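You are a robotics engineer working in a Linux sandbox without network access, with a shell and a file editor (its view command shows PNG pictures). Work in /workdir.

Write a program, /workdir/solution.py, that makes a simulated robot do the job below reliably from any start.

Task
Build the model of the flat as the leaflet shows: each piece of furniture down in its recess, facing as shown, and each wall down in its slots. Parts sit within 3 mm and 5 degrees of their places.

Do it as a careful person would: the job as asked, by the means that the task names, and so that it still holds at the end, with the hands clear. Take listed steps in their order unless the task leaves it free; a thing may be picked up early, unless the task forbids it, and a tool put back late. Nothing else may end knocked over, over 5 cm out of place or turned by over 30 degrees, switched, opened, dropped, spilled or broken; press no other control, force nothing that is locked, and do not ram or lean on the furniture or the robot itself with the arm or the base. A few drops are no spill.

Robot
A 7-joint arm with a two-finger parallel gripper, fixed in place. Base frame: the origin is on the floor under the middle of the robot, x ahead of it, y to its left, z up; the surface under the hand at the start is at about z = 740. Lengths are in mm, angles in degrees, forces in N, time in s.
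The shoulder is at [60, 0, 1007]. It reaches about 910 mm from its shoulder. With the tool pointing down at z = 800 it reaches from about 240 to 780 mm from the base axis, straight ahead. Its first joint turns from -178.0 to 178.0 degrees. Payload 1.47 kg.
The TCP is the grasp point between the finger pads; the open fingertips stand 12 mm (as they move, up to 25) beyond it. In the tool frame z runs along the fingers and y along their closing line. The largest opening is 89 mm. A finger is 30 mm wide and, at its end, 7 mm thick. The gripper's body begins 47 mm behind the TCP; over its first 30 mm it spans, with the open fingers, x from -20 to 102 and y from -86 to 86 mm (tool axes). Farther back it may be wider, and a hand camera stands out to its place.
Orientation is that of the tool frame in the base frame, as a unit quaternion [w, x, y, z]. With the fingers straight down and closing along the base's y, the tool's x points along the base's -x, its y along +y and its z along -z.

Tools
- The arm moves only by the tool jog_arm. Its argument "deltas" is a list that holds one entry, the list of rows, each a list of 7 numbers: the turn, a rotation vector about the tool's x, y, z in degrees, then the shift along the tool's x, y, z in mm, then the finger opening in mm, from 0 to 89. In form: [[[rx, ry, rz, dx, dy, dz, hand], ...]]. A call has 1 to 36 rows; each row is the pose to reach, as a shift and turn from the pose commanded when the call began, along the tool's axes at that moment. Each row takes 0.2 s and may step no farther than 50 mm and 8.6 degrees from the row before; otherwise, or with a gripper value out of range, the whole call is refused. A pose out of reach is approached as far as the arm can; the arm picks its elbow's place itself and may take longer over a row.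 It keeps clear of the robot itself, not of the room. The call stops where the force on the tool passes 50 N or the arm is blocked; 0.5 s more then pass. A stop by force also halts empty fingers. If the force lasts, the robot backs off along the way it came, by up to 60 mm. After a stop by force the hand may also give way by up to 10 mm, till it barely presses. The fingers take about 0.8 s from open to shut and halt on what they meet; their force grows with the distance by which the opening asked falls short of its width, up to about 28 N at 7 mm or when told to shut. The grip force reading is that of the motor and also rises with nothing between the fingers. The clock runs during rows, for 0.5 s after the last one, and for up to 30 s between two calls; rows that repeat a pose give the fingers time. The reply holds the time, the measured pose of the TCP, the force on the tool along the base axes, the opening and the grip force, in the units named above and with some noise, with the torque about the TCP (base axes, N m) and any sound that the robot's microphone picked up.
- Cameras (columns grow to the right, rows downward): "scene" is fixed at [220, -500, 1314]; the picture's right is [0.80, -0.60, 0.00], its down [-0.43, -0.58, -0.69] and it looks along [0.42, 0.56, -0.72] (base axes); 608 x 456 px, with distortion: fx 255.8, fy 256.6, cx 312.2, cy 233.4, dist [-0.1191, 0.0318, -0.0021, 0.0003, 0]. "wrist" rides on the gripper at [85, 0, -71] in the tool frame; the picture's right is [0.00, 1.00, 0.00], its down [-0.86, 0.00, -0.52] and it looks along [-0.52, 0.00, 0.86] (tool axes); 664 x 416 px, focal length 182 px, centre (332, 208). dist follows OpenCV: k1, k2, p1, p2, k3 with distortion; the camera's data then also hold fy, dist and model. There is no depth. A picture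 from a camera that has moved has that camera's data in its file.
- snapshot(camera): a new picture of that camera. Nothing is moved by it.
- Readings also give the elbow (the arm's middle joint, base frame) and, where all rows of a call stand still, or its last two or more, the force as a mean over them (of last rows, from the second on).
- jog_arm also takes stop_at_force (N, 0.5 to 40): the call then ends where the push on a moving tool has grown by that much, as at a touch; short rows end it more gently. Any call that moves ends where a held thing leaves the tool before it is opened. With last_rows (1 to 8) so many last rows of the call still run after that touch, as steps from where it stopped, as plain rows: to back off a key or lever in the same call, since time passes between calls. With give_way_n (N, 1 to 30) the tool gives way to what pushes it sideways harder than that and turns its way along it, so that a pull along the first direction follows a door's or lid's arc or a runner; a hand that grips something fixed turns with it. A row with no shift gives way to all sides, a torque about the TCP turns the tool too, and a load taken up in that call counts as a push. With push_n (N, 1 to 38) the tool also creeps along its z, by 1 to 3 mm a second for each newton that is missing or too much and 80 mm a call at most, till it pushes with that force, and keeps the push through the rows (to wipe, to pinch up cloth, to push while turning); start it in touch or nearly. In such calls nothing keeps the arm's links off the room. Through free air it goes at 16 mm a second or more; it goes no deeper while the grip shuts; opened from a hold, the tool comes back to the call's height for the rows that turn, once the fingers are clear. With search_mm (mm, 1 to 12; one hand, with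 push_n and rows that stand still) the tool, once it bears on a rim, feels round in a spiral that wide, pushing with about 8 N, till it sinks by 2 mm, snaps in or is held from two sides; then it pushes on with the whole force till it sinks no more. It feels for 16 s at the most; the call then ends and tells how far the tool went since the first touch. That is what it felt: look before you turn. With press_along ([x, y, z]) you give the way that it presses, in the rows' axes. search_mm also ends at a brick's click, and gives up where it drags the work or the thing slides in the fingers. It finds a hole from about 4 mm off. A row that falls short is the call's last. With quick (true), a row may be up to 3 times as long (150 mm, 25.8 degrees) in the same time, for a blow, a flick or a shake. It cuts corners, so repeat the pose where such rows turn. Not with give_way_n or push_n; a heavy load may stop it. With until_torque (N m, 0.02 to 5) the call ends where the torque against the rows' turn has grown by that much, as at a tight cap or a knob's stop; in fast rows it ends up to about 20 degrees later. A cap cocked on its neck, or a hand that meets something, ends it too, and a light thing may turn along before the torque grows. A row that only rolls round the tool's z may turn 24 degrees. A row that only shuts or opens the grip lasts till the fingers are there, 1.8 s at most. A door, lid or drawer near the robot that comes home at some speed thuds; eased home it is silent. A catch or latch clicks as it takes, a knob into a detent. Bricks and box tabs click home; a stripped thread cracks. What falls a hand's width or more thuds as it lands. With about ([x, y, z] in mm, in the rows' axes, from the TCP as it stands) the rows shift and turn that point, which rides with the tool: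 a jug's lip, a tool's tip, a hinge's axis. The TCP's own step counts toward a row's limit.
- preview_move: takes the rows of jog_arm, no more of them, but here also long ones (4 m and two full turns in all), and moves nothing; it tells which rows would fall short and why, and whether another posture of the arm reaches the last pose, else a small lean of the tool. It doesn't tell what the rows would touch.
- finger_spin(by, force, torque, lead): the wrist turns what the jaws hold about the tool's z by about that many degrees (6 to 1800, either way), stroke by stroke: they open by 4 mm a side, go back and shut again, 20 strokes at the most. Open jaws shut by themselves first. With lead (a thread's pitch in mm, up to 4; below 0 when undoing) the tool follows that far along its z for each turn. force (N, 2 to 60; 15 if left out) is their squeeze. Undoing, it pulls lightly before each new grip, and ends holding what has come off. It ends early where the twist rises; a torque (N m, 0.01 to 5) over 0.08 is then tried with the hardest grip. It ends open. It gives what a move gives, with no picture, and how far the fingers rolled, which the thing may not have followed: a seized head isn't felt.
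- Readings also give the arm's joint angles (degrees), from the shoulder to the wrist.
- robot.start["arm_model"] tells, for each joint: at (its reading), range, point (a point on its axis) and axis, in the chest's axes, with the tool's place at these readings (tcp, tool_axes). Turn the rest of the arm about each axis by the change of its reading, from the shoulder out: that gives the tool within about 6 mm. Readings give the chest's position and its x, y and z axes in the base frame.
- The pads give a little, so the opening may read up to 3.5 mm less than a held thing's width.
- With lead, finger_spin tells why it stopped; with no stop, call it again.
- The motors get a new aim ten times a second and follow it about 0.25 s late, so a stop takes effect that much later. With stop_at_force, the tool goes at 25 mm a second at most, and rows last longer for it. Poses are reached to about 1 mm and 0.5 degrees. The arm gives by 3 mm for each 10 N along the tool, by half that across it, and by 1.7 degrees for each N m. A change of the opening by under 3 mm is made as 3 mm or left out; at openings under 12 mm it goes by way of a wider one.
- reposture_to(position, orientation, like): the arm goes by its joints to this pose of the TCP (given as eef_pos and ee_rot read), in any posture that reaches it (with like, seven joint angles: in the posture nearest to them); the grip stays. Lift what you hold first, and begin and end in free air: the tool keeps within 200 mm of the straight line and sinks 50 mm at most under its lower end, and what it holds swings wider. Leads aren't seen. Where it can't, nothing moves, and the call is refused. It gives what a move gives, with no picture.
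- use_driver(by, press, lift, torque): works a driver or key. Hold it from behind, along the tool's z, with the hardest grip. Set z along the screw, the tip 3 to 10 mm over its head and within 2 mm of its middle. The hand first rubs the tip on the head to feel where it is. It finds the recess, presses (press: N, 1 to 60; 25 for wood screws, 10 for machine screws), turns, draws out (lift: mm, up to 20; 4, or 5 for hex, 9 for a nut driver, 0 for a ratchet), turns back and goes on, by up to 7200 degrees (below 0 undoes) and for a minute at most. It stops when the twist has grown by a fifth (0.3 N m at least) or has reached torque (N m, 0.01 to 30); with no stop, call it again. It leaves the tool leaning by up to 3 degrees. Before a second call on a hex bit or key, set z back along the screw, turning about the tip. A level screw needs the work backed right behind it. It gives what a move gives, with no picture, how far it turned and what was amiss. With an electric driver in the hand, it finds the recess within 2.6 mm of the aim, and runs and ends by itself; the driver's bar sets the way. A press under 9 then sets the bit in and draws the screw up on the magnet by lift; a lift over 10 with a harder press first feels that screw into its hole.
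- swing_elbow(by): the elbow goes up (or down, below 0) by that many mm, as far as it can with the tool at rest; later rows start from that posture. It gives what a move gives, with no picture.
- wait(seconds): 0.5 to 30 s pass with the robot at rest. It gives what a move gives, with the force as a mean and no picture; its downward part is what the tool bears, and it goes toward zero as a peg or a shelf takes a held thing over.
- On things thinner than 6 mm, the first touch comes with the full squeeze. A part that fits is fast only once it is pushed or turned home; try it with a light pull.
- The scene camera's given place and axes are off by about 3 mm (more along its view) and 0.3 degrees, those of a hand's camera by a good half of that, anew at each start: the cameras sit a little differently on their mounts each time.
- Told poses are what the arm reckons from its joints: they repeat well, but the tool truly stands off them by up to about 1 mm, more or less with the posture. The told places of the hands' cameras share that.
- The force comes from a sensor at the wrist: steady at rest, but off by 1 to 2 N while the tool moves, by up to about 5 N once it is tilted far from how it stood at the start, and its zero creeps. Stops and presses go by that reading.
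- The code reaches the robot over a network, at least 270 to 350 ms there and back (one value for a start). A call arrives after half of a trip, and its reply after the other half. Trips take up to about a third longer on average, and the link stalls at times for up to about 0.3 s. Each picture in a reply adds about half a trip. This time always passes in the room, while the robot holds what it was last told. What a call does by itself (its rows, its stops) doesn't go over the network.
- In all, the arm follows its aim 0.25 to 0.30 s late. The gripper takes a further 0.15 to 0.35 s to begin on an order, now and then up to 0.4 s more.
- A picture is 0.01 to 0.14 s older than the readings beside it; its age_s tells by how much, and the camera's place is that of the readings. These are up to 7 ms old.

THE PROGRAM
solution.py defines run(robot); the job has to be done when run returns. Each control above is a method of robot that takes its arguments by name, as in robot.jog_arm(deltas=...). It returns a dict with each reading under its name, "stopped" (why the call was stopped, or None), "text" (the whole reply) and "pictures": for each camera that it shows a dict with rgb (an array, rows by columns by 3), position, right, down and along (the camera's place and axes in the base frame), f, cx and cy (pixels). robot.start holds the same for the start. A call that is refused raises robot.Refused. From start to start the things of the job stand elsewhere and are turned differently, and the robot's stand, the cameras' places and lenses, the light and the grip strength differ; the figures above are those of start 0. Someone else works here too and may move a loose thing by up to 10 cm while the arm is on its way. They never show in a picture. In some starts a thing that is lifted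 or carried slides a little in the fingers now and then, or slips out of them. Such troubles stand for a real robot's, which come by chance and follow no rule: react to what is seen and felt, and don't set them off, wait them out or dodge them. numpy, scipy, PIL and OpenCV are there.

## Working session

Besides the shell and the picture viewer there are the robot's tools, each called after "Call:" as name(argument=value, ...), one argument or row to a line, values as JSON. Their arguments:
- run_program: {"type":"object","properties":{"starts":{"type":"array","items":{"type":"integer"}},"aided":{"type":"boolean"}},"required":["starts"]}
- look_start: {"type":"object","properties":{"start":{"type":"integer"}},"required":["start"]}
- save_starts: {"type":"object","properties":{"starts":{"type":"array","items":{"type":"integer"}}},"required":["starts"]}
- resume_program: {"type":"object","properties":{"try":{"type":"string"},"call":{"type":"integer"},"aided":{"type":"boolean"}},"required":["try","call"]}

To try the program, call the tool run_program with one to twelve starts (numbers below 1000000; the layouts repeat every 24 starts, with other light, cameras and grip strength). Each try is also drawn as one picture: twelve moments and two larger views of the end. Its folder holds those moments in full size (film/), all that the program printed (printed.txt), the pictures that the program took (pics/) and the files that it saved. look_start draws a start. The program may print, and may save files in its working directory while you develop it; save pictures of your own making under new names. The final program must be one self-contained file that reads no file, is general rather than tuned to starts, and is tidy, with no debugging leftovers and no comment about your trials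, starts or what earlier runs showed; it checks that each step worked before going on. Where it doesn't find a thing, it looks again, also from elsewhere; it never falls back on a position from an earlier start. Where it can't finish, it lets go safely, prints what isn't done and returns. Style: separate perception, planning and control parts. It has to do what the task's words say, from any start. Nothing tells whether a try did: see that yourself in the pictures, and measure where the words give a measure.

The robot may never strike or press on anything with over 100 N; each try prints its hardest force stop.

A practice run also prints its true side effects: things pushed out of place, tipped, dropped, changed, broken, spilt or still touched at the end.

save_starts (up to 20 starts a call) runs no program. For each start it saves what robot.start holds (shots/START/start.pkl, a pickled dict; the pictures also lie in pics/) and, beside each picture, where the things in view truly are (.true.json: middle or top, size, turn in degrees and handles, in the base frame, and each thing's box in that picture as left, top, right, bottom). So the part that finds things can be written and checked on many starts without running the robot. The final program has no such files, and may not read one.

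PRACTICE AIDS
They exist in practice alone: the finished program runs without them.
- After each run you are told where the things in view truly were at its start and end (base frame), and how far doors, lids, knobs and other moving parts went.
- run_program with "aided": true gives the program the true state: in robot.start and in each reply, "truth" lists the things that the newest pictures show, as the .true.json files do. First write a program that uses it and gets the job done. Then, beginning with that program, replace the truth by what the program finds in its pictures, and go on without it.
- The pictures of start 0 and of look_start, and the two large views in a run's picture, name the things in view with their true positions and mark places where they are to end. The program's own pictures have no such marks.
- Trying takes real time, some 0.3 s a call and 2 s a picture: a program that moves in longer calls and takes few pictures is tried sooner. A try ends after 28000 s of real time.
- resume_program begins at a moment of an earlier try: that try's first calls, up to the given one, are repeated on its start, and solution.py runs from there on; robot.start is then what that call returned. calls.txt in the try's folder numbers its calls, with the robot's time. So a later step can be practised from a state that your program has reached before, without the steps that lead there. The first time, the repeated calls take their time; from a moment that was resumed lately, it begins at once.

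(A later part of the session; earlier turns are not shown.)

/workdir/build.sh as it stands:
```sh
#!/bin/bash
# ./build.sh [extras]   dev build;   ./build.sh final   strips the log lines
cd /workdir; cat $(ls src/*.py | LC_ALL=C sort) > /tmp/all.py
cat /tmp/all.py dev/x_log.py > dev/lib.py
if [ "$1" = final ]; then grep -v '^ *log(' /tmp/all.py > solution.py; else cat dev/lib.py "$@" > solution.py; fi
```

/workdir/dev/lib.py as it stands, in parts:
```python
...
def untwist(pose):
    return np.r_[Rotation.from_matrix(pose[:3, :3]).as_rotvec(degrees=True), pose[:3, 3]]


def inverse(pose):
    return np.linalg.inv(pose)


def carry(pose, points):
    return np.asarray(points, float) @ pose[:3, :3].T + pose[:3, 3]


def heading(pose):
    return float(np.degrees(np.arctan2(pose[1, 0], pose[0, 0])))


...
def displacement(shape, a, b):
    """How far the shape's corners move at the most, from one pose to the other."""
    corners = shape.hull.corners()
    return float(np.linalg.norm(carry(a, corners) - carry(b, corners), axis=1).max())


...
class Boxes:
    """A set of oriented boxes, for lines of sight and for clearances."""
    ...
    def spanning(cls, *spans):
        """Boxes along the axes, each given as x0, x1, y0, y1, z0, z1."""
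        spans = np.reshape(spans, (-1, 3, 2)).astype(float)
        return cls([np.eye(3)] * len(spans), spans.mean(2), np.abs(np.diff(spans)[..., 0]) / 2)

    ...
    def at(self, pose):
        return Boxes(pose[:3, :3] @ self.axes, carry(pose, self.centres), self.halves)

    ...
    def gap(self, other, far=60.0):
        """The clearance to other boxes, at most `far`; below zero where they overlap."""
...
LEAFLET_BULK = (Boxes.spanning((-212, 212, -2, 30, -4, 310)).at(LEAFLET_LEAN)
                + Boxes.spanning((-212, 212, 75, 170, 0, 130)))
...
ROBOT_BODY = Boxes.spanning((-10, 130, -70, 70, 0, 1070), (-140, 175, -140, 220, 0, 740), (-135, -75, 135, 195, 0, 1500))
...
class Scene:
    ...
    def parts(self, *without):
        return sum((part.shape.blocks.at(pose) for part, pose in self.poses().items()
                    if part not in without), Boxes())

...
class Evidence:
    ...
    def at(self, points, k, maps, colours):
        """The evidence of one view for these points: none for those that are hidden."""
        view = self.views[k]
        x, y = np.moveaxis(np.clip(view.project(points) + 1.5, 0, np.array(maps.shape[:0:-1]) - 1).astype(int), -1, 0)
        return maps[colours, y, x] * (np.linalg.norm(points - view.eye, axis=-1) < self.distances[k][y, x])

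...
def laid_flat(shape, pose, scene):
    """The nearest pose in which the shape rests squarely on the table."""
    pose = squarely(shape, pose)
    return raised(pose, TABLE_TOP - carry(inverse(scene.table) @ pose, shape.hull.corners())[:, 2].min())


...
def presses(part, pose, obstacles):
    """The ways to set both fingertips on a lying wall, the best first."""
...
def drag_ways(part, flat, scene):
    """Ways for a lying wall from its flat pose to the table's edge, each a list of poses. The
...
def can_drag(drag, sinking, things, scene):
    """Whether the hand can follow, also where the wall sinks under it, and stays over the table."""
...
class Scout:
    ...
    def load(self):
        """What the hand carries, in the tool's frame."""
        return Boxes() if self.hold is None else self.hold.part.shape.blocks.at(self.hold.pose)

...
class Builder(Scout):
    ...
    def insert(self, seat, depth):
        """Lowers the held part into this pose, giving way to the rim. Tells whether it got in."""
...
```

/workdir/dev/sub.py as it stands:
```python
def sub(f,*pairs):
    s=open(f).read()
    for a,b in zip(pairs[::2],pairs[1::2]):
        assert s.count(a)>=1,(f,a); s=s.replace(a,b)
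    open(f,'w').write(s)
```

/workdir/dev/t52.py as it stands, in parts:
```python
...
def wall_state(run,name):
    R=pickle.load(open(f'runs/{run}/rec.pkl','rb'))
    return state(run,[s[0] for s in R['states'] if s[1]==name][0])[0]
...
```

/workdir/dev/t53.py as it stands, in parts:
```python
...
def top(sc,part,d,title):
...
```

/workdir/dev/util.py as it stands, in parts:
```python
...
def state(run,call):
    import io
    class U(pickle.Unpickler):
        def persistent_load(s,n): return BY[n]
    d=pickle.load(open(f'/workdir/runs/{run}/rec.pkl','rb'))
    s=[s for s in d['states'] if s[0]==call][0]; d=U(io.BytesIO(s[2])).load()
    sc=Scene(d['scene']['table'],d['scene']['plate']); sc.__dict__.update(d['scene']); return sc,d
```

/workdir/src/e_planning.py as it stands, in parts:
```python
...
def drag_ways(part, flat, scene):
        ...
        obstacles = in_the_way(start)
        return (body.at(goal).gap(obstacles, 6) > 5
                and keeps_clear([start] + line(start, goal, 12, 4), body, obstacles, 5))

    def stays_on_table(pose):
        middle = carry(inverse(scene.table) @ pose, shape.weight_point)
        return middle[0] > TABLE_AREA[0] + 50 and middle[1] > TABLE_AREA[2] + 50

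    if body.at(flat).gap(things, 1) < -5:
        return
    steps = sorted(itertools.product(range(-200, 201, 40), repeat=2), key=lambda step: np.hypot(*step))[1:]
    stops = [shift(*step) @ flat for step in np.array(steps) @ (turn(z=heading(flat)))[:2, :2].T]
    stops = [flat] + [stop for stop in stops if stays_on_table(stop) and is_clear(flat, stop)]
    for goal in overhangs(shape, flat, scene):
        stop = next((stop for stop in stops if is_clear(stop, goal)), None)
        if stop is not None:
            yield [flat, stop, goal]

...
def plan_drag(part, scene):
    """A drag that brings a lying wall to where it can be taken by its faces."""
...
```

```bash
cd /workdir && sed -n 330,644p src/g_job.py; cat dev/t53.py; cat dev/util.py
```

```text
                self.blame(move, f"there is no way to the {part.name}")
        else:
            views = self.come_over(move)
        if not arm.lower(scene.loose[part] @ move.approach):
            self.blame(move, f"the hand met something at the {part.name}")
        return views

    def blame(self, move, message):
        """Gives up a way of taking hold. The part is looked for anew, and another way preferred."""
        scene, part = self.scene, move.part
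        scene.lose(part, {**scene.lost, **scene.loose}[part])
        scene.mishaps.append(scene.lost[part] @ move.approach)
        raise Trouble(message)

    def pick(self, move):
        arm, scene, part = self.arm, self.scene, move.part
        views = self.reach_for(move)
        arm.set_opening(move.width - 9)
        log("  grip", arm.opening, "of", move.width, arm.force, "tilt", 180 - lean(arm.pose), move.grip[:3, 3])
        self.origin, screens = scene.loose[part], scene.screens(part)
        if part in scene.in_rack() and lean(self.origin) < 1:
            scene.racked[part] = inverse(scene.rack) @ self.origin
        scene.lose(part, self.origin)
        if not -4 < arm.opening - move.width < 2.5 + 0.5 * move.skew:
            self.blame(move, f"the fingers missed the {part.name}")
        if move.rescues_wall:
            view, in_hand = self.look(), inverse(move.grip)
        elif move.skew > 1:
            stood = inverse(arm.pose) @ self.origin
            arm.follow(line(arm.aim, raised(arm.aim, 15), 5) + [raised(arm.aim, 15)] * 3)
            view = self.look()
            in_hand = turned_pose(part, [stood, squared(stood, part)], view, screens)
        else:
            view = self.look()
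            in_hand = squared(inverse(view.tool) @ gripped_pose(part, self.origin, views + [view], screens), part)
        scene.forget(part)
        self.hold, self.move, self.setbacks = Hold(part, in_hand, arm.opening, view, screens), move, 0
        if not arm.go(raised(arm.aim, 45), step=12):
            raise Trouble(f"lifting the {part.name} failed: {arm.stopped}")
        if not move.rescues_wall:
            self.check_hold()

    def withdraw(self):
        """Opens a little, rises or backs clear of everything and opens wide."""
        arm, things = self.arm, self.scene.obstacles()
        if arm.ask < arm.opening - 3:
            arm.set_opening(arm.opening + 7)
        self.hold = None
        ways = [shift(*distance * way) @ arm.aim for way in (UP, -arm.aim[:3, 2]) for distance in range(0, 151, 10)]
        clear = next((pose for pose in ways if min(
            hand_boxes(opening).at(pose).gap(things, 25) for opening in (arm.opening, WIDEST)) > 20), raised(arm.aim, 150))
        if clear is not ways[0]:
            arm.go(clear, step=15)
        arm.set_opening(WIDEST)

    def check_hold(self):
        """A view, in which the held part has been seen in the fingers."""
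        view = self.look()
        if not self.hold.update(view, self.scene.screens()):
            self.setbacks += 1
            raise Trouble(f"the {self.hold.part.name} doesn't sit well in the fingers")
        return view

    def take_aim(self):
        """The plate's pose as the hand's camera sees it from here."""
        view, scene = self.check_hold(), self.scene
        plate = locate_plate([view], scene, self.load().at(view.tool))
        if plate is None:
            raise Trouble("the plate isn't where it was")
        scene.plate = level(plate, scene.plate[2, 3])
        return plate

    def insert(self, seat, depth):
        """Lowers the held part into this pose, giving way to the rim. Tells whether it got in."""
        arm, tool = self.arm, seat @ inverse(self.hold.pose)

        def height():
            return (arm.pose - tool)[2, 3]

        arm.follow(line(arm.aim, raised(tool, depth + HOVER), 3) + [raised(tool, depth + HOVER)] * 2)
        hanging, give = arm.force, np.zeros(3)
        for _ in range(5):
            arm.lower(shift(*give) @ raised(tool, -4), 1.3, 5)
            touch = height()
            log("  insert", round(touch, 1), untwist(inverse(seat) @ arm.pose @ self.hold.pose), arm.force - hanging)
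            if touch < 1.2:
                return True
            arm.follow([shift(*give) @ raised(tool, touch - 2)] * 4)
            push = (arm.force - hanging) * [1, 1, 0]
            log("  press", round(height(), 1), arm.force - hanging)
            if touch - height() < 0.7 and (np.linalg.norm(push) < 1 or height() < depth - 3.5):
                break
            give = np.clip(give + np.clip(push / 4, -0.7, 0.7), -1.5, 1.5)
            arm.follow([shift(*give) @ raised(tool, height() + 0.3)] * 2)
        if height() < depth - 3.5:
            return True
        arm.go(raised(arm.aim, HOVER + max(0, depth - height())), step=3)
        return False

    def feel_way_in(self, find_seat, depth):
        """Tries the seat, and then places a little to each side of it."""
        for along, across in NUDGES:
            seat, sideways = find_seat(), unit(self.arm.aim[:3, 1] * [1, 1, 0])
            if self.insert(shift(*(along * np.cross(sideways, UP) + across * sideways)) @ seat, depth):
                return
        raise Trouble(f"the {self.hold.part.name} doesn't go in")

    def seat(self):
        arm, scene, part, seat = self.arm, self.scene, self.move.part, self.move.seat
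        side, height = way_in(part, seat, scene)

        def above(plate, up):
            return plate @ shift(*side, part.depth + up) @ seat @ inverse(self.hold.pose)

        if not self.travel(above(scene.plate, height)):
            raise Trouble(f"there is no way to the {part.name}'s place")
        plate = self.take_aim()
        if not (arm.go(above(plate, height)) and arm.lower(above(plate, HOVER))):
            raise Trouble(f"the {part.name} met something on its way down")
        self.feel_way_in(lambda: self.take_aim() @ seat, part.depth)
        scene.seated[part] = seat
        self.withdraw()
        self.check_seat(part)

    def check_seat(self, part):
        scene, seat = self.scene, self.scene.plate @ self.scene.seated[part]
        if part.is_wall:
            outward = seat[:3, 1] * np.sign((seat - scene.plate)[:3, 3] @ seat[:3, 1])
            view = self.look_at(carry(seat, [[0, 0, 85]]), 220, either_side(outward, 35), part)
        else:
            view = self.look()
        if view is not None and not self.confirm(part, [view]):
            raise Trouble(f"the {part.name} isn't down in its place")

    def put_down(self, goal):
        arm, scene, part = self.arm, self.scene, self.hold.part
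        if not self.travel(raised(goal @ inverse(self.hold.pose), 45)):
            raise Trouble(f"there is no way to put the {part.name} down")
        view = self.look()
        self.hold.update(view, scene.screens())
        if self.setbacks < 2:
            self.check_surroundings(view)
        tool = goal @ inverse(self.hold.pose)
        arm.go(raised(tool, 45))
        if arm.lower(raised(tool, 6)):
            arm.lower(raised(tool, -6), 1.5)
        log("  put down", untwist(inverse(goal) @ arm.pose @ self.hold.pose))
        scene.note(part, goal)
        self.withdraw()

    def put_in_rack(self, place):
        """Lowers the held wall into a row, however it hangs, and lets it settle between the pads."""
        arm, scene, part = self.arm, self.scene, self.hold.part
        tool, height = place @ inverse(self.hold.pose), 70
        if not self.travel(raised(tool, height)):
            raise Trouble("there is no way to the rack")
        for across in (0, 1.2, -1.2, 2.4, -2.4, 3.6, -3.6, 0):
            arm.go(raised(tool @ shift(y=across), height + 3), step=3)
            arm.lower(raised(tool @ shift(y=across), -3), 3)
            height = (arm.pose - tool)[2, 3]
            log("  rack", across, round(height, 1), arm.force)
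            if height < RACK_DEPTH - 4:
                break
        arm.set_opening(self.move.width + 6)
        scene.lose(part, place)
        scene.racked.pop(part, None)
        if lean(place) < 1:
            scene.racked[part] = inverse(scene.rack) @ place
        self.withdraw()

    def put_back(self):
        scene, move = self.scene, self.move
        if move.part.is_wall:
            self.put_in_rack(move.goal if move.rescues_wall else scene.rack @ scene.racked[move.part])
        else:
            self.put_down(self.origin)

    def drag(self, drag):
        """Draws a lying wall along under the fingertips. It is looked for anew afterwards."""
        arm, scene, part, touch = self.arm, self.scene, drag.part, drag.stops[0]
        arm.set_opening(drag.opening)
        scene.lose(part, scene.loose[part])
        if not (self.travel(raised(touch, 40)) and arm.lower(raised(touch, 15))):
            raise Trouble(f"there is no way to the {part.name}")
        if arm.lower(raised(touch, -5), 1.5, 3):
            raise Trouble(f"the {part.name} isn't under the fingers")
        log("  touch", (arm.pose - touch)[2, 3], arm.force)
        if arm.wipe(drag.stops, 7):
            scene.lose(part, drag.goal)
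        log("  dragged", (arm.pose - drag.stops[-1])[:3, 3], arm.force, arm.opening)
        self.withdraw()

    def make_room(self, part):
        """Marks a wall that hems a piece in to go back to the rack, or else has the part looked for anew."""
        scene = self.scene
        walls = [other for other in scene.seated_near(part, 120) if other.is_wall]
        if walls and not any(other.is_wall for other in [part, *scene.astray()]):
            scene.note(walls[0], scene.poses()[walls[0]])
        else:
            self.give_ups[part] += 1
            scene.lose(part, scene.loose[part])

    def choose_move(self, part):
        """What to pick up next for this part's sake. Whatever lies about on the model goes first."""
        scene = self.scene
        for other in [other for other in scene.lost if not self.searches[other]]:
            self.attempt(self.seek, other)
        move = plan_tidying([other for other in scene.astray() if other is not part or part.is_wall], scene)
        if move is None:
            if part not in scene.loose:
                self.seek(part)
                return self.choose_move(part)
            if part.handles and part not in self.faced and lean(scene.loose[part]) < 3:
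                self.check_facing(part)
            upright = part in scene.in_rack() if part.is_wall else lean(scene.loose[part]) < 3
            move = plan_next(part, scene, upright and (part in self.faced or not part.handles))
        if move is None:
            self.make_room(part)
            raise Trouble(f"the {part.name} can't be reached")
        log("  move", move.part.name, *(["drag aside"] if isinstance(move, Drag) else ["seat" if move.seat is not None else "aside", round(move.cost, 1)]))
        return move

    def step(self, part):
        """Does the next thing that brings this part nearer to its seat."""
        if self.hold is None:
            move = self.choose_move(part)
            if isinstance(move, Drag):
                self.drag(move)
                return
            self.pick(move)
        if self.move.rescues_wall:
            self.put_in_rack(self.move.goal)
            self.inspect(list(self.scene.seated))
        elif self.setbacks >= 2:
            self.put_back()
            self.check_the_plate()
        elif self.move.seat is None:
            self.put_down(self.move.goal)
        else:
            self.seat()

    def recover(self):
        """After a step that failed: gets the hand clear, and finds out whether it still holds."""
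        arm, scene = self.arm, self.scene
        if self.hold is not None:
            arm.rest(4)
            if arm.opening > min(self.hold.opening, self.move.width) - 3:
                self.setbacks += 1
                underside = self.load().at(arm.aim).corners()[:, 2].min()
                arm.go(raised(arm.aim, max(0, scene.plate[2, 3] + 30 - underside)), step=12)
                return
            scene.lose(self.hold.part, arm.pose @ self.hold.pose)
            self.fallen.add(self.hold.part)
        self.withdraw()

    def let_go(self):
        """Sets down what the hand still holds, where it was taken from or else where it is."""
        if self.hold is not None:
            self.setbacks = 2
            self.attempt(self.put_back)
        if self.hold is not None:
            self.attempt(self.arm.lower, raised(self.arm.aim, -250))
            self.scene.lose(self.hold.part, self.arm.pose @ self.hold.pose)
            self.attempt(self.withdraw)

    def attempt(self, action, *arguments):
        """Tells whether the action went through."""
        try:
            action(*arguments)
            return True
        except (Trouble, self.arm.robot.Refused, ValueError) as trouble:
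            log("TROUBLE", trouble if isinstance(trouble, Trouble) else __import__("traceback").format_exc())
            return False

    def install(self, parts):
        """Works on the first part that isn't seated, till each is seated or has been given up."""
        attempts = Counter()
        while waiting := [part for part in parts if part not in self.scene.seated and attempts[part] < ATTEMPTS
                          and self.searches[part] + self.give_ups[part] < SEARCHES]:
            attempts[waiting[0]] += 1
            log(waiting[0].name)
            if not self.attempt(self.step, waiting[0]) and not self.attempt(self.recover):
                self.attempt(self.recover)
        self.let_go()

    def inspect(self, parts):
        """Looks at the model from all round, for parts that aren't down in their places."""
        scene, centre = self.scene, carry(self.scene.plate, [[0, 0, 90]])
        wishes = [from_side((scene.plate @ turn(z=yaw))[:3, 0], 30) for yaw in (215, 325)] + [from_above]
        views = [view for view in (self.look_at(centre, 240, wish) for wish in wishes) if view is not None]
        for part in parts:
            if views and part in scene.seated:
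                log(part.name)
                self.confirm(part, views)

    def build(self):
        home = self.arm.aim
        if not self.attempt(self.survey):
            if self.scene is not None:
                self.travel(home, self.scene.unsure())
            self.survey()
        for parts, new in [(FURNITURE, FURNITURE), (PARTS, WALLS)]:
            for _ in range(2):
                self.install(parts)
                self.attempt(self.inspect, new)
                if all(part in self.scene.seated for part in parts):
                    break


def run(robot):
    builder = Builder(Arm(robot))
    builder.attempt(builder.build)
    builder.let_go()
    left = [part.name for part in PARTS if builder.scene is None or part not in builder.scene.seated]
    print("Not in place: " + ", ".join(left) if left else "The flat is built.")
from t52 import *
import sys
def top(sc,part,d,title):
    im=np.full((330,420,3),255,np.uint8); T=inverse(sc.table)
    px=lambda P:np.int32(np.c_[(P[:,0]+700)/2,(330-P[:,1])/2])
    def poly(b,col):
        for c in b.at(T).corners().reshape(-1,8,3): cv2.polylines(im,[cv2.convexHull(px(c))],True,col,1)
    poly(sc.floors(),(0,120,0)); poly(sc.parts(part),(0,0,0)); poly(sc.stands(),(0,80,160)); poly(part.shape.blocks.at(sc.loose[part]),(255,0,0))
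    if isinstance(d,Drag):
        poly(part.shape.blocks.at(d.goal),(0,0,255))
        cv2.polylines(im,[px(carry(T,[s[:3,3] for s in d.stops]))],False,(255,0,255),1)
        for s in d.stops: poly(Boxes.spanning((-15,15,30,37,0,20),(-15,15,-37,-30,0,20),(76,100,-5,5,-70,-60)).at(s),(255,0,255))
    cv2.putText(im,title,(4,322),0,.45,(0,0,0)); return im
def lying(sc,part,kind,rng):
    row=sc.racked[part][1,3]; side=rng.choice([-1,1]); flip=rng.choice([0,180])
    R=sc.rack@shift(rng.uniform(-20,20),0,0)
    flat=turn(z=flip+rng.uniform(-8,8))@resting(part.shape,turn(x=90*side))
    if kind=='behind': return R@shift(0,-120-55-rng.uniform(5,40),-RACK_LIFT)@flat
    if kind=='top': return R@shift(0,rng.uniform(45,80),RACK_DEPTH)@flat
    if kind=='propped': return R@shift(0,-120-40,-RACK_LIFT+17)@turn(x=20)@turn(z=flip)@resting(part.shape,turn(x=90*side))
    if kind=='bridge': return R@shift(0,135,RACK_DEPTH)@flat
if __name__=='__main__':
    rng=np.random.default_rng(int(sys.argv[1])); ims=[]
    for run in sys.argv[2:]:
        for name,kind in [('back wall','top'),('entrance wall','top'),('side wall','bridge'),('short inner wall','bridge')]:
            sc=wall_state(run,name); part=BY[name]; sc.loose[part]=lying(sc,part,kind,rng)
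            t=time.time(); d=plan_drag(part,sc); title=f'{run[4:]} {name} {kind} {d is not None} {time.time()-t:.0f}s'; print(title,flush=True)
            ims.append(top(sc,part,d,title))
    cv2.imwrite('/tmp/a.png',np.vstack([np.hstack(ims[i:i+4]) for i in range(0,len(ims),4)]))
import sys; sys.path.insert(0,'/workdir/dev')
from lib import *
import cam, json, glob, pickle, time
from mont import mont
np.set_printoptions(precision=2,suppress=True,linewidth=220)
def wview(p,opening=89,off=0,mount=np.eye(4)):
    v=View(dict(p,position=p['position']-off)); v.put_on_hand(opening,mount); return v
def draw(view,items,screens=Boxes(),scale=2):
    im=cv2.resize(view.rgb[:,:,::-1].copy(),None,fx=scale,fy=scale,interpolation=cv2.INTER_CUBIC)
    for sh,po in items:
        P=carry(po,sh.edge_points); P=P[view.sees(P,screens+sh.blocks.grown(-.05).at(po))]
        for u in (view.project(P)+.5)*scale-.5: cv2.circle(im,(int(round(u[0]*16)),int(round(u[1]*16))),12,(0,0,255),-1,cv2.LINE_AA,4)
    return im
def face(view,pose,o,ex,ey,xr,yr,res,grid=True):
    xs=np.arange(xr[0],xr[1],res); ys=np.arange(yr[1],yr[0],-res)
    X=carry(pose,np.array(o)+xs[None,:,None]*np.array(ex)+ys[:,None,None]*np.array(ey))
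    uv=view.project(X).astype('f4'); im=cv2.remap(view.rgb[:,:,::-1].copy(),uv[...,0],uv[...,1],cv2.INTER_CUBIC)
    if grid:
        for x in range(int(np.ceil(xr[0]/10))*10,int(xr[1])+1,10):
            for y in range(int(np.ceil(yr[0]/10))*10,int(yr[1])+1,10):
                cv2.drawMarker(im,(int(round((x-xr[0])/res)),int(round((yr[1]-y)/res))),(0,0,255) if x or y else (255,0,255),0,5)
    return im
def truth0(s):
    T={}
    for c in ['scene','wrist']:
        for t in json.load(open(f'/workdir/shots/{s%24}/pics/000_{c}.true.json'))['things']: T[t['name'][6:]]=shift(*t['centre'][:2],t['foot_top_z'][0])@turn(z=t['yaw'])
    return T
import re,os
def load_survey(run):
    f=f'/workdir/runs/{run}/survey.pkl'
    if os.path.exists(f): return pickle.load(open(f,'rb'))
    txt=open(f'/workdir/runs/{run}/printed.txt').read().strip().split('\n')
    off=np.array(json.loads(txt[-1]))
    V=[wview(p,89,off) for p in cam.wrists(run)]
    sc=View(cam.load(f'/workdir/runs/{run}/pics/000_scene.png'))
    _,P0=find_plate(sc,766)
    P0=fit_pose(PLATE,P0,V[3:6],[.01,.01,3,8,8,.01],windows=(8,6,4,2)).pose
    vs=[];ss=[]
    for v in V:
        ft=fit_pose(PLATE,P0,[v],[1,1,1,5,5,5],windows=(5,3,2,1.5))
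        if ft.count>300 and ft.share>.8: vs.append(v);ss.append(inverse(v.pose)@ft.pose)
    M,P=calibrate_mount(vs,ss,766)
    res=np.array([untwist(inverse(P)@v.told@M@s) for v,s in zip(vs,ss)])
    M2,P2=calibrate_mount(vs,ss,None)
    print(run,len(vs),untwist(M),untwist(P)[2:5],'rms',res.std(0),'free z',round(P2[2,3],2))
    for v in V: v.pose=v.told@M
    pickle.dump((V,sc,P),open(f,'wb')); return V,sc,P
RUNS=sorted(os.path.basename(d) for d in glob.glob('/workdir/runs/013_*'))
def layout(run): return int(run.split('start')[1])%24
class Rec:
    def __init__(self,run):
        self.run=run; d=pickle.load(open(f'/workdir/runs/{run}/rec.pkl','rb')); self.v=d['views']; self.fits=d['fits']; self.d=d
        self.files=sorted(glob.glob(f'/workdir/runs/{run}/pics/*wrist.png'),key=lambda f:int(os.path.basename(f).split('_')[0]))
        self.map={}
        pos=np.array([json.load(open(f[:-4]+'.json'))['position'] for f in self.files])
        j=0
        for i,v in enumerate(self.v):
            dist=np.linalg.norm(pos[j:]-v['told'][:3,3],axis=1); ok=np.nonzero(dist<1.6)[0]
            k=j+ok[0]
            while k+1<len(pos) and np.linalg.norm(pos[k+1]-pos[k])<0.3 and False: k+=1
            self.map[i]=k; j=k+1
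    def view(self,i):
        r=self.v[i]; p=cam.load(self.files[self.map[i]]); p['position']=r['told'][:3,3]
        v=View(p); v.told=r['told']; v.put_on_hand(r['opening'],r['mount'])
        if not hasattr(self,'tone'): self.tone=state(self.run,self.d['states'][0][0])[1]['tone']
        balance(v,self.tone); return v
BY={p.name:p for p in PARTS}
def crop(view,items,centre,half=60,scale=4,screens=Boxes(),dots=True):
    u=view.project(np.array([centre]))[0]; x0,y0=(u-half).astype(int)
    M=np.float32([[scale,0,(-x0+.5)*scale-.5],[0,scale,(-y0+.5)*scale-.5]])
    im=cv2.warpAffine(view.rgb[:,:,::-1].copy(),M,(2*half*scale,)*2,flags=cv2.INTER_CUBIC)
    for (sh,po),col in zip(items,[(0,0,255),(0,255,0),(255,0,255)]):
        P=carry(po,sh.edge_points); P=P[view.sees(P,screens+sum((s.blocks.grown(-.05).at(p) for s,p in items),Boxes()))]
        for q in (view.project(P)-[x0,y0]+.5)*scale-.5: cv2.circle(im,(int(round(q[0]*16)),int(round(q[1]*16))),16,col,-1,cv2.LINE_AA,4)
    return im
def events(R):
    """per part: list of fits in order"""
    E=[];cur=None
    for f in R.fits:
        by=f['by']
        if f['name'] in BY and ('pick' in by or 'seat' in by):
            if cur is None or cur['name']!=f['name'] or ('sight' in by and cur['grip'] is not None): cur=dict(name=f['name'],sight=[],grip=None,hold=[],plate=[],seated=None); E.append(cur)
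            if 'sight' in by: cur['sight'].append(f)
            elif by[-1]=='pick': cur['grip']=f
            elif by[-1]=='check_hold': cur['hold'].append(f)
            elif by[-1]=='seat': cur['seated']=f
        elif f['name']=='Assembly': cur['plate'].append(f)
    return [e for e in E if e['grip'] is not None]
def state(run,call):
    import io
    class U(pickle.Unpickler):
        def persistent_load(s,n): return BY[n]
    d=pickle.load(open(f'/workdir/runs/{run}/rec.pkl','rb'))
    s=[s for s in d['states'] if s[0]==call][0]; d=U(io.BytesIO(s[2])).load()
    sc=Scene(d['scene']['table'],d['scene']['plate']); sc.__dict__.update(d['scene']); return sc,d
```

```bash
cd /workdir && cat dev/t52.py; cat dev/t55.py; grep -n "TROUBLE\|found again\|move\|dragged" runs/054_start55/printed.txt | head -20; ls runs/054_start55
```

```text
from util import *
def wall_state(run,name):
    R=pickle.load(open(f'runs/{run}/rec.pkl','rb'))
    return state(run,[s[0] for s in R['states'] if s[1]==name][0])[0]
if __name__=='__main__':
  for run in ['049_start85','049_start81','049_start83']:
    for name in ['back wall','short inner wall']:
        sc=wall_state(run,name); part=BY[name]; print(run,name,untwist(sc.table)[2:5])
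        for x in (-540,-400,-250):
            out=[]
            for yaw in (0,90,180,270):
                rest=turn(z=yaw)@resting(part.shape,turn(x=90))
                ext=-carry(rest,part.shape.hull.corners())[:,1].min(); wy=carry(rest,part.shape.weight_point)[1]
                pose=sc.table@shift(x,TABLE_AREA[2]+max(22-wy,ext-75),TABLE_TOP)@rest
                if part.shape.hull.at(pose).gap(sc.screens(part),5)<2: out.append('  hit  '); continue
                s2=replace(sc,loose={**sc.loose,part:pose}); t=time.time(); m=plan_rack(part,s2)
                out.append(f"{'none' if m is None else '%4.1f/%d'%(m.cost,lean(m.goal))}({time.time()-t:.0f}s)")
            print('  ',x,*out,flush=True)
from util import *
for run in sys.argv[1:]:
    run=os.path.basename(run)
    R=pickle.load(open(f'runs/{run}/rec.pkl','rb'))
    files=sorted(glob.glob(f'runs/{run}/pics/*wrist.png'),key=lambda f:int(os.path.basename(f).split('_')[0]))[1:6]
    V=[]
    for f,r in zip(files,R['views']):
        p=cam.load(f); p['position']=r['told'][:3,3]; V.append(wview(p))
    t=time.time(); F=[find_plate(v,767.3) for v in V[::2]]; t=time.time()-t
    rough=max(F,key=lambda f:f[0])[1]
    P=fit_pose(PLATE,rough,V,[.01,.01,3,8,8,.01],windows=(8,6,4,2)).pose
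    sh=[fit_pose(PLATE,P,[v],[1,1,1,5,5,5]).share for v in V]
    print(run,np.round([f[0] for f in F],2),'off',untwist(inverse(P)@rough)[2:5],'scene off',untwist(inverse(P)@R['fits'][0]['pose'])[2:5],round(min(sh),2),round(t))
calls.txt
film
film.png
log.txt
pics
printed.txt
rec.pkl
solution.py
```

```bash
cd /workdir && head -40 runs/054_start55/log.txt | cut -c1-170; cat > dev/t56.py <<'EOF'
from t53 import *
sc=wall_state('049_start85','back wall') if 0 else None
R=pickle.load(open('runs/054_start55/rec.pkl','rb'))
print([(s[0],s[1]) for s in R['states']])
EOF
python dev/t56.py
```

```text
back wall
  @call 518 cpu 1 wall 0
  view 0
  view 1
  in rack [ -6.    -0.     0.   -20.27   1.35   0.07] 0.08 0.13
  in rack [ -6.    -0.     0.   -20.27   1.35   0.07] 0.08 0.13
   places [(np.float64(0.59), 371.0, 654.0, 762.0)]
  view 2
  view 3
  view 4
   fallen 0.98 0.95 0.99 90
   fallen 0.98 0.95 0.99 90
  found again back wall [  16.6  -118.68 -118.81  307.97  619.69  770.51]
TROUBLE the back wall can't be reached
back wall
  @call 532 cpu 37 wall 49
  view 5
  view 6
  in rack [ -0.    -0.     0.18 -27.88  -0.93   0.  ] 0.13 0.16
  in rack [ -0.    -0.     0.18 -27.88  -0.93   0.  ] 0.13 0.16
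   places [(np.float64(0.64), 375.0, 659.0, 762.0)]
  view 7
  view 8
  view 9
   fallen 0.9 0.95 1.0 90
   fallen 0.9 0.95 1.0 90
  found again back wall [  16.47 -118.49 -118.96  307.92  619.73  770.52]
TROUBLE the back wall can't be reached
back wall
  @call 546 cpu 72 wall 108
  view 10
  view 11
  in rack [  3.     0.01   0.3  -30.83   2.34   0.02] 0.15 0.16
  in rack [  3.     0.01   0.3  -30.83   2.34   0.02] 0.15 0.16
   places [(np.float64(0.64), 375.0, 659.0, 762.0)]
  view 12
  view 13
  view 14
   fallen 0.9 0.95 0.99 90
   fallen 0.9 0.95 0.99 90
[(518, 'back wall'), (532, 'back wall'), (546, 'back wall')]
```

```bash
cd /workdir && cat > dev/t56.py <<'EOF'
from t53 import *
sc,_=state('054_start55',532); part=BY['back wall']
pose=sc.lost[part]; sc.loose[part]=pose; sc.lost.pop(part)
things=sc.parts(part)+LEAFLET_BULK.at(sc.leaflet)+ROBOT_BODY
flat=laid_flat(part.shape,pose,sc); opts=presses(part,pose,things)
print('presses',len(opts))
shape=part.shape
body = Boxes.spanning((shape.low[0], shape.high[0], -40, 40, shape.low[2], shape.high[2]))
print('gap',body.at(flat).gap(sc.parts(part)+LEAFLET_BULK.at(sc.leaflet),10), displacement(shape,flat,pose))
ways=list(drag_ways(part,flat,sc)); print('ways',len(ways))
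sinking = carry(pose - flat, part.shape.weight_point)[2]
for way in ways:
    n=sum(can_drag(replace(p,stops=[s@inverse(flat)@p.stops[0] for s in way]),sinking,things,sc) for p in opts)
    print(untwist(inverse(sc.table)@way[1])[3:5],untwist(inverse(sc.table)@way[2])[3:5],round(heading(way[2])-heading(flat)),n)
cv2.imwrite('/tmp/a.png',cv2.resize(top(sc,part,None,''),None,fx=2,fy=2))
EOF
python dev/t56.py
```

```text
presses 88
gap -6.3659591599502505 27.882902435431646
ways 0
```

View /tmp/a.png

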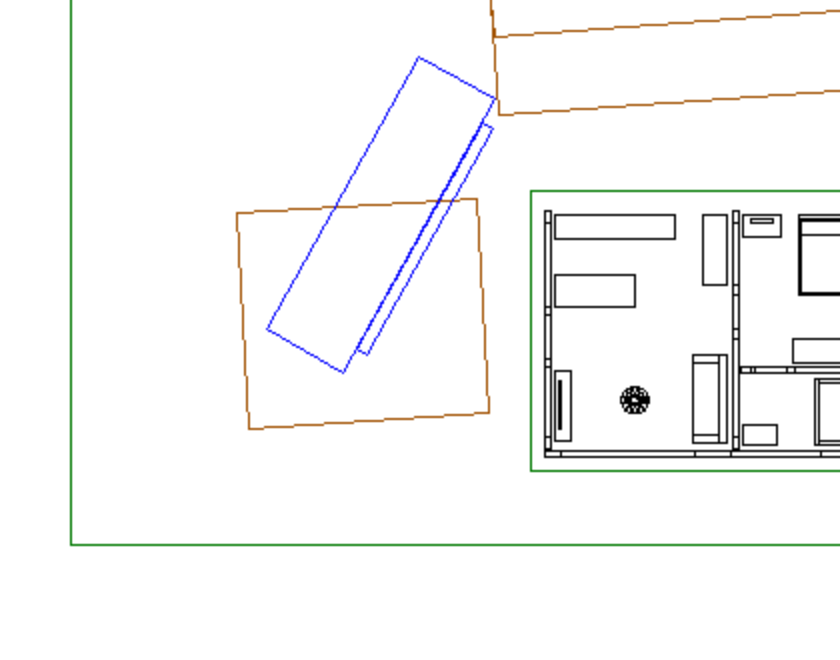

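```bash
cd /workdir && python - <<'EOF'
import sys; sys.path.insert(0,'dev')
from sub import sub
sub('src/e_planning.py', "    if body.at(flat).gap(things, 1) < -5:\n", "    if body.at(flat).gap(scene.parts(part), 1) < -5:\n")
EOF
./build.sh dev/x_rec.py && cat >> dev/t56.py <<'EOF'
t=time.time(); d=plan_drag(part,sc); print(d is not None, time.time()-t)
cv2.imwrite('/tmp/a.png',cv2.resize(top(sc,part,d,''),None,fx=2,fy=2))
EOF
python dev/t56.py; grep -n "LEAFLET_BULK" src/b_kit.py
```

```text
presses 88
gap -6.3659591599502505 27.882902435431646
ways 34
[-270.24   88.09] [-329.1 -134. ] 29 66
[-270.24   88.09] [-294.56 -134.  ] 29 66
[-270.24   88.09] [-260.01 -134.  ] 29 66
[-270.24   88.09] [-225.47 -134.  ] 29 56
[-270.24   88.09] [-363.65 -134.  ] 29 66
[-270.24   88.09] [-190.92 -134.  ] 29 40
[-270.24   88.09] [-398.19 -134.  ] 29 66
[-270.24   88.09] [-432.74 -134.  ] 29 66
[-270.24   88.09] [-467.28 -134.  ] 29 66
[-270.24   88.09] [-501.83 -134.  ] 29 66
[-270.24   88.09] [-345.45 -241.9 ] 299 44
[-270.24   88.09] [-380.  -241.9] 299 44
[-270.24   88.09] [-414.55 -241.9 ] 299 44
[-270.24   88.09] [-449.09 -241.9 ] 299 42
[-270.24   88.09] [-483.64 -241.9 ] 299 41
[-270.24   88.09] [-518.18 -241.9 ] 299 38
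[-270.24   88.09] [-552.73 -241.9 ] 299 35
[-270.24   88.09] [-345.45 -140.1 ] 119 44
[-324.64   72.59] [-396.35 -134.  ] 209 23
[-359.59   92.05] [-361.81 -134.  ] 209 10
[-429.49  130.96] [-327.26 -134.  ] 209 6
[-270.24   88.09] [-430.9 -134. ] 209 29
[-507.31   -8.84] [-292.72 -134.  ] 209 2
[-270.24   88.09] [-380.  -140.1] 119 44
[-270.24   88.09] [-465.44 -134.  ] 209 29
[-270.24   88.09] [-414.55 -140.1 ] 119 44
[-270.24   88.09] [-499.99 -134.  ] 209 29
[-270.24   88.09] [-449.09 -140.1 ] 119 44
[-270.24   88.09] [-534.53 -134.  ] 209 29
[-270.24   88.09] [-483.64 -140.1 ] 119 42
[-270.24   88.09] [-569.08 -134.  ] 209 25
[-270.24   88.09] [-518.18 -140.1 ] 119 40
[-270.24   88.09] [-603.63 -134.  ] 209 21
[-270.24   88.09] [-552.73 -140.1 ] 119 33
True 3.8894264698028564
```

View /tmp/a.png

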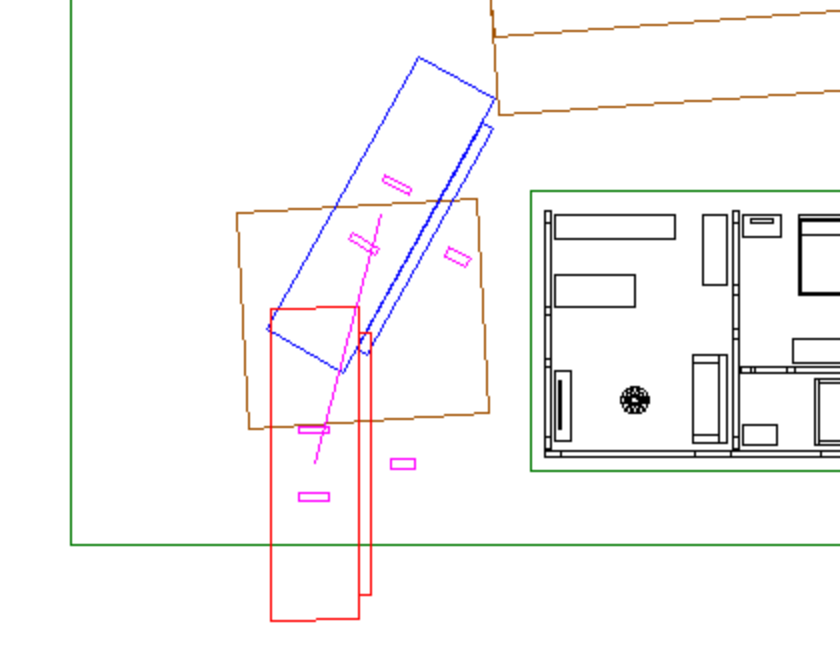

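```bash
cd /workdir && cat dev/mkres.py dev/x_one.py; head -c 300 /tmp/res.py; echo; cat dev/w.sh
```

```text
import sys,pickle,base64,lzma
S={}
for a in sys.argv[1:]:
    run,call=a.split(':'); call=int(call)
    R=pickle.load(open(f'/workdir/runs/{run}/rec.pkl','rb'))
    t=[float(l.split()[1]) for l in open(f'/workdir/runs/{run}/calls.txt') if l.split()[0]==str(call)][0]
    S[t]=(call,[s for s in R['states'] if s[0]==call][0][2]); print(run,call,t)
open('/tmp/res.py','w').write(f'''
_ALL = {base64.b64encode(lzma.compress(pickle.dumps(S))).decode()!r}
_run3 = run
def run(robot):
    global _RESUME, _RESUME_CALL
    import lzma, base64
    S = pickle.loads(lzma.decompress(base64.b64decode(_ALL)))
    _RESUME_CALL, b = S[min(S, key=lambda t: abs(t - robot.start["time"]))]
    _RESUME = base64.b64encode(b)
    _run3(robot)
''')

def _build_w(self):
    self.survey()
    first = next(p for p in WALLS if p not in self.scene.seated)
    self.install(PARTS[:PARTS.index(first) + 1])
Builder.build = _build_w
_LIMIT = 1200

_ALL = '/Td6WFoAAATm1rRGAgAhARYAAAB0L+Wj5HSO7/5dAEABDm4sGgzI2xDqA+s+HIB8LqW4JkeJTpG/1BkBgPS6a8TFAW5WPy2GdSridAJmlMMqRgxuCjTFBUW9x2LtlvU9KAm12Lg9ibx3+uVDZC/xSZEiiMOJdNRdIXDnNioUZhewiEbQuMXKV34+S4iRLpdbpNqTHvTbxmtmQ2rmgB7CUAKPkbK3+LVhmUfBMgn6PxjBjHb9w3KLMlmKRLm/10DtE0MhEnC8kxdPtameBKT7iAKeT9+BxtDbwtI
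#!/bin/bash
for n in "$@"; do f=$(ls -d /workdir/runs/0${n}_*|head -1); echo "== $f"; grep -v "  view\|in rack\|  fallen\|places\|  rack \[\|hold ref\|  sight\|wall hold\|  plate \|@call\|stop: stopped in row [0-9]*: the force on the tool changed" $f/log.txt | tr -s ' ' | awk '/^[a-z ]+$/ && !/swing/ && !/aside/ {next} / seated/ {if(!s) printf " seated"; printf " %s", $2; s=1; next} {if (s) print ""; s=0; print}' | cut -c1-150; echo; done
```

```bash
cd /workdir && python dev/mkres.py 048_start55:518 046_start53:471 && ./build.sh dev/x_rec.py dev/x_one.py /tmp/res.py
```

```text
048_start55 518 969.7
046_start53 471 857.5
```

Call:
resume_program(
  try="048_start55",
  call=518,
)

```text
start 55: the program ran to its end; ended at 1707 s after 260 calls; force stops 0; side effects: none; picture: runs/055_start55/film.png
truly, at the start (base frame, mm): model sofa middle [510.0, 95.0, 757.0], turned 24.0 degrees; model coffee table middle [746.0, 130.0, 751.0], turned 104.0 degrees; model tv unit middle [704.0, 71.0, 765.0], turned -162.0 degrees; model bed middle [614.0, 164.0, 760.0], turned 42.0 degrees; model bathtub middle [824.0, -20.0, 754.0], turned 83.0 degrees; model washstand middle [718.0, 343.0, 760.0], turned -19.0 degrees; model desk middle [758.0, 14.0, 765.0], turned 59.0 degrees; model kitchen island middle [372.0, 168.0, 761.0], turned -31.0 degrees; model kitchen counter middle [819.0, 245.0, 761.0], turned -153.0 degrees; model larder middle [697.0, 247.0, 783.0], turned -81.0 degrees; model wardrobe middle [792.0, 72.0, 781.0], turned -123.0 degrees; model long inner wall middle [256.0, 576.0, 798.0], turned 48.0 degrees; model short inner wall middle [286.0, 550.0, 798.0], turned 48.0 degrees; model entrance wall middle [196.0, 629.0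, 798.0], turned 48.0 degrees; model side wall middle [226.0, 603.0, 798.0], turned 48.0 degrees; model back wall middle [137.0, 682.0, 798.0], turned 48.0 degrees
truly, at the end (base frame, mm): model sofa middle [396.0, 311.0, 778.0], turned -135.0 degrees; model coffee table middle [341.0, 363.0, 773.0], turned 104.0 degrees; model tv unit middle [287.0, 410.0, 786.0], turned 45.0 degrees; model bed middle [576.0, 333.0, 781.0], turned -45.0 degrees; model bathtub middle [472.0, 216.0, 775.0], turned 45.0 degrees; model washstand middle [405.0, 250.0, 781.0], turned 135.0 degrees; model desk middle [555.0, 397.0, 786.0], turned -45.0 degrees; model kitchen island middle [391.0, 469.0, 782.0], turned 135.0 degrees; model kitchen counter middle [450.0, 499.0, 782.0], turned -45.0 degrees; model larder middle [505.0, 412.0, 804.0], turned -135.0 degrees; model wardrobe middle [507.0, 268.0, 802.0], turned 135.0 degrees; model long inner wall middle [462.0, 342.0, 805.0], turned 45.0 degrees; model short inner wall middle [476.0, 271.0, 805.0], turned -45.0 degrees; model entrance wall middle [329.0, 475.0, 805.0], turned 45.0 degrees; model side wall middle [546.0, 258.0, 805.0], turned -135.0 degrees; model back wall middle [524.0, 453.0, 805.0], turned -45.0 degrees
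The flat is built.
```

```bash
cd /workdir && dev/w.sh 55 | head -70
```

```text
== /workdir/runs/055_start55
 found again back wall [ 16.64 -118.73 -118.74 308.09 619.66 770.72]
 move back wall drag aside
 touch 0.38 [-0.5 -0.2 0.7]
 dragged [ 0.15 1.75 -3.02] [-0.2 -0.32 4.12] 60.8
 found again back wall [-79.15 -43.37 25.02 113.27 509.55 763.07]
 move back wall aside 8.4
 swing by rows
 swing by rows
 grip 0.0 of 6.0 [-0.72 0.3 -0.59] tilt 16.59 [-150.6 0. 50.9]
TROUBLE the fingers missed the back wall
 found again back wall [-78.99 -43.38 25.02 113.29 509.38 762.77]
 move back wall aside 9.4
 swing by rows
 grip 0.0 of 6.0 [-0.59 0.45 -0.69] tilt 22.58 [-149.12 0. 52.16]
TROUBLE the fingers missed the back wall
 found again back wall [-79.03 -43.37 25.03 113.39 509.56 762.97]
 move back wall aside 11.7
 swing by rows
 grip 0.0 of 6.0 [-0.49 0.3 -0.67] tilt 17.42 [-149.12 0. 89.66]
TROUBLE the fingers missed the back wall
 found again back wall [-79.24 -43.5 24.93 113.28 509.39 763. ]
 move back wall aside 12.0
 swing by rows
 grip 0.0 of 6.0 [-0.4 0.36 -0.96] tilt 22.15 [-150.6 0. 93.75]
TROUBLE the fingers missed the back wall
 found again back wall [-79.22 -43.42 25.01 113.24 509.46 763.08]
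 move back wall aside 12.0
 swing by rows
 grip 0.0 of 6.0 [-0.55 0.39 -0.73] tilt 20.45 [-143.39 0. 54.89]
TROUBLE the fingers missed the back wall
 found again back wall [-79.21 -43.46 24.97 113.37 509.34 763. ]
 move back wall aside 12.1
 swing by rows
 grip 0.0 of 6.0 [-0.52 0.45 -0.77] tilt 17.99 [-149.12 0. 20.91]
TROUBLE the fingers missed the back wall
 found again back wall [-79.19 -43.43 25.06 113.52 509.45 762.8 ]
 move back wall aside 12.6
 swing by rows
 grip 6.1 of 6.0 [-0.65 0.56 -1.38] tilt 102.85 [-160.6 0. 18.75]
 swing by rows
 rack 0 -0.5 [-0.4 0.6 -1.2]
 seated 0.9 1.0 0.4 0.6 1.0 0.7 1.5 0.8 1.0 1.0 0.8 0.7 1.0 0.4 0.7 0.7 0.2
 found again back wall [ -0. -0.01 48.25 119.4 664.58 747.76]
 move back wall seat 1.9
 grip 6.1 of 6.0 [-0.52 0.27 -0.28] tilt 0.11 [-24. 0. 94.62]
 insert -0.0 [ 0.11 -0.08 -0.06 0.4 0.29 0. ] [-1.4 -1.26 5.3 ]
 seated 0.5
```

Call:
resume_program(
  try="046_start53",
  call=471,
)

```text
start 53: the program ran to its end; ended at 1192 s after 117 calls; force stops 0; side effects: model right wall is still touched; picture: runs/056_start53/film.png
truly, at the start (base frame, mm): model sofa middle [370.0, -189.0, 757.0], turned -113.0 degrees; model coffee table middle [278.0, -143.0, 751.0], turned 141.0 degrees; model tv unit middle [295.0, -18.0, 765.0], turned -101.0 degrees; model bed middle [475.0, -324.0, 760.0], turned -83.0 degrees; model bathtub middle [498.0, -236.0, 754.0], turned -153.0 degrees; model washstand middle [303.0, -333.0, 760.0], turned 21.0 degrees; model desk middle [626.0, -413.0, 765.0], turned -39.0 degrees; model kitchen island middle [496.0, -167.0, 761.0], turned 3.0 degrees; model kitchen counter middle [652.0, -257.0, 761.0], turned -147.0 degrees; model larder middle [444.0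, -504.0, 783.0], turned -150.0 degrees; model wardrobe middle [342.0, -427.0, 781.0], turned -55.0 degrees; model long inner wall middle [515.0, 339.0, 798.0], turned 18.0 degrees; model short inner wall middle [527.0, 301.0, 798.0], turned 18.0 degrees; model entrance wall middle [490.0, 415.0, 798.0], turned 18.0 degrees; model side wall middle [502.0, 377.0, 798.0], turned 18.0 degrees; model back wall middle [466.0, 491.0, 798.0], turned 18.0 degrees
truly, at the end (base frame, mm): model sofa middle [399.0, 40.0, 778.0], turned -180.0 degrees; model coffee table middle [398.0, 115.0, 773.0], turned -39.0 degrees; model tv unit middle [393.0, 187.0, 786.0], turned 0.0 degrees; model bed middle [543.0, -72.0, 781.0], turned -90.0 degrees; model bathtub middle [386.0, -80.0, 775.0], turned 0.0 degrees; model washstand middle [363.0, -10.0, 781.0], turned 90.0 degrees; model desk middle [572.0, -12.0, 786.0], turned -90.0 degrees; model kitchen island middle [508.0, 155.0, 782.0], turned 90.0 degrees; model kitchen counter middle [572.0, 136.0, 782.0], turned -90.0 degrees; model larder middle [548.0, 35.0, 804.0], turned -180.0 degrees; model wardrobe middle [448.0, -69.0, 802.0], turned 90.0 degrees; model long inner wall middle [468.0, 15.0, 805.0], turned 0.0 degrees; model short inner wall middle [428.0, -44.0, 805.0], turned -90.0 degrees; model entrance wall middle [490.0, 415.0, 798.0], turned 18.0 degrees; model side wall middle [303.0, -200.0, 779.0], turned -3.0 degrees; model back wall middle [466.0, 491.0, 798.0], turned 18.0 degrees
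Not in place: side wall, entrance wall, balcony wall, back wall
```

```bash
cd /workdir && dev/w.sh 56 | head -60; grep -n "def lean" -A4 src/a_geometry.py; sed -n 1,60p runs/055_start55/log.txt | cut -c1-160 | grep -n "swing" | head -3; sed -n '/^545 /,/^565 /p' runs/055_start55/calls.txt | cut -c1-220
```

```text
== /workdir/runs/056_start53
 found again side wall [ 108.79 0.64 0.66 591.64 -108.06 774.21]
 move side wall drag aside
 touch 3.96 [ 0.9 -0.5 0.6]
 dragged [ 0.25 3.85 -2.64] [ 0.58 0.06 -0.12] 59.7
 found again side wall [ 85.31 -33.85 -33.85 461.44 -194.19 742.71]
 move side wall drag aside
 touch 0.89 [0. 0.2 0.2]
 dragged [ 2.21 -0.81 0.39] [1.61 0.14 6.82] 60.5
 swing by rows
 swing by rows
 found again side wall [ 89.99 -1.67 -1.67 301.99 -140.8 742.78]
 move side wall aside 12.0
 grip 5.9 of 6.0 [ 0.08 -0.94 2.15] tilt 90.18 [-116.39 0. 73.64]
TROUBLE there is no way to the rack
TROUBLE there is no way to the rack
TROUBLE there is no way to the rack
TROUBLE there is no way to the rack
TROUBLE there is no way to the rack
TROUBLE there is no way to the rack
TROUBLE there is no way to the rack
TROUBLE there is no way to the rack
TROUBLE there is no way to the rack
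TROUBLE there is no way to the rack
TROUBLE there is no way to the rack
TROUBLE there is no way to the rack
TROUBLE there is no way to the rack
TROUBLE there is no way to the rack
TROUBLE there is no way to the rack

58:def lean(pose):
59-    """The angle between the pose's z axis and the vertical."""
60-    return float(np.degrees(np.arccos(np.clip(pose[2, 2], -1, 1))))
61-
62-
32:  swing by rows
33:  swing by rows
50:  swing by rows
545 1054.0 s snapshot
546 1059.8 s jog_arm
547 1063.3 s reposture_to
548 1064.8 s jog_arm
549 1065.1 s snapshot
550 1068.3 s reposture_to
551 1069.4 s jog_arm
552 1069.7 s snapshot
553 1073.0 s reposture_to
554 1074.1 s jog_arm
555 1074.4 s snapshot
556 1099.0 s jog_arm
557 1102.9 s jog_arm
558 1104.5 s jog_arm
559 1107.1 s jog_arm
560 1108.1 s jog_arm
561 1111.0 s jog_arm
562 1112.9 s jog_arm
563 1115.5 s jog_arm
564 1118.0 s jog_arm
565 1121.0 s reposture_to
```

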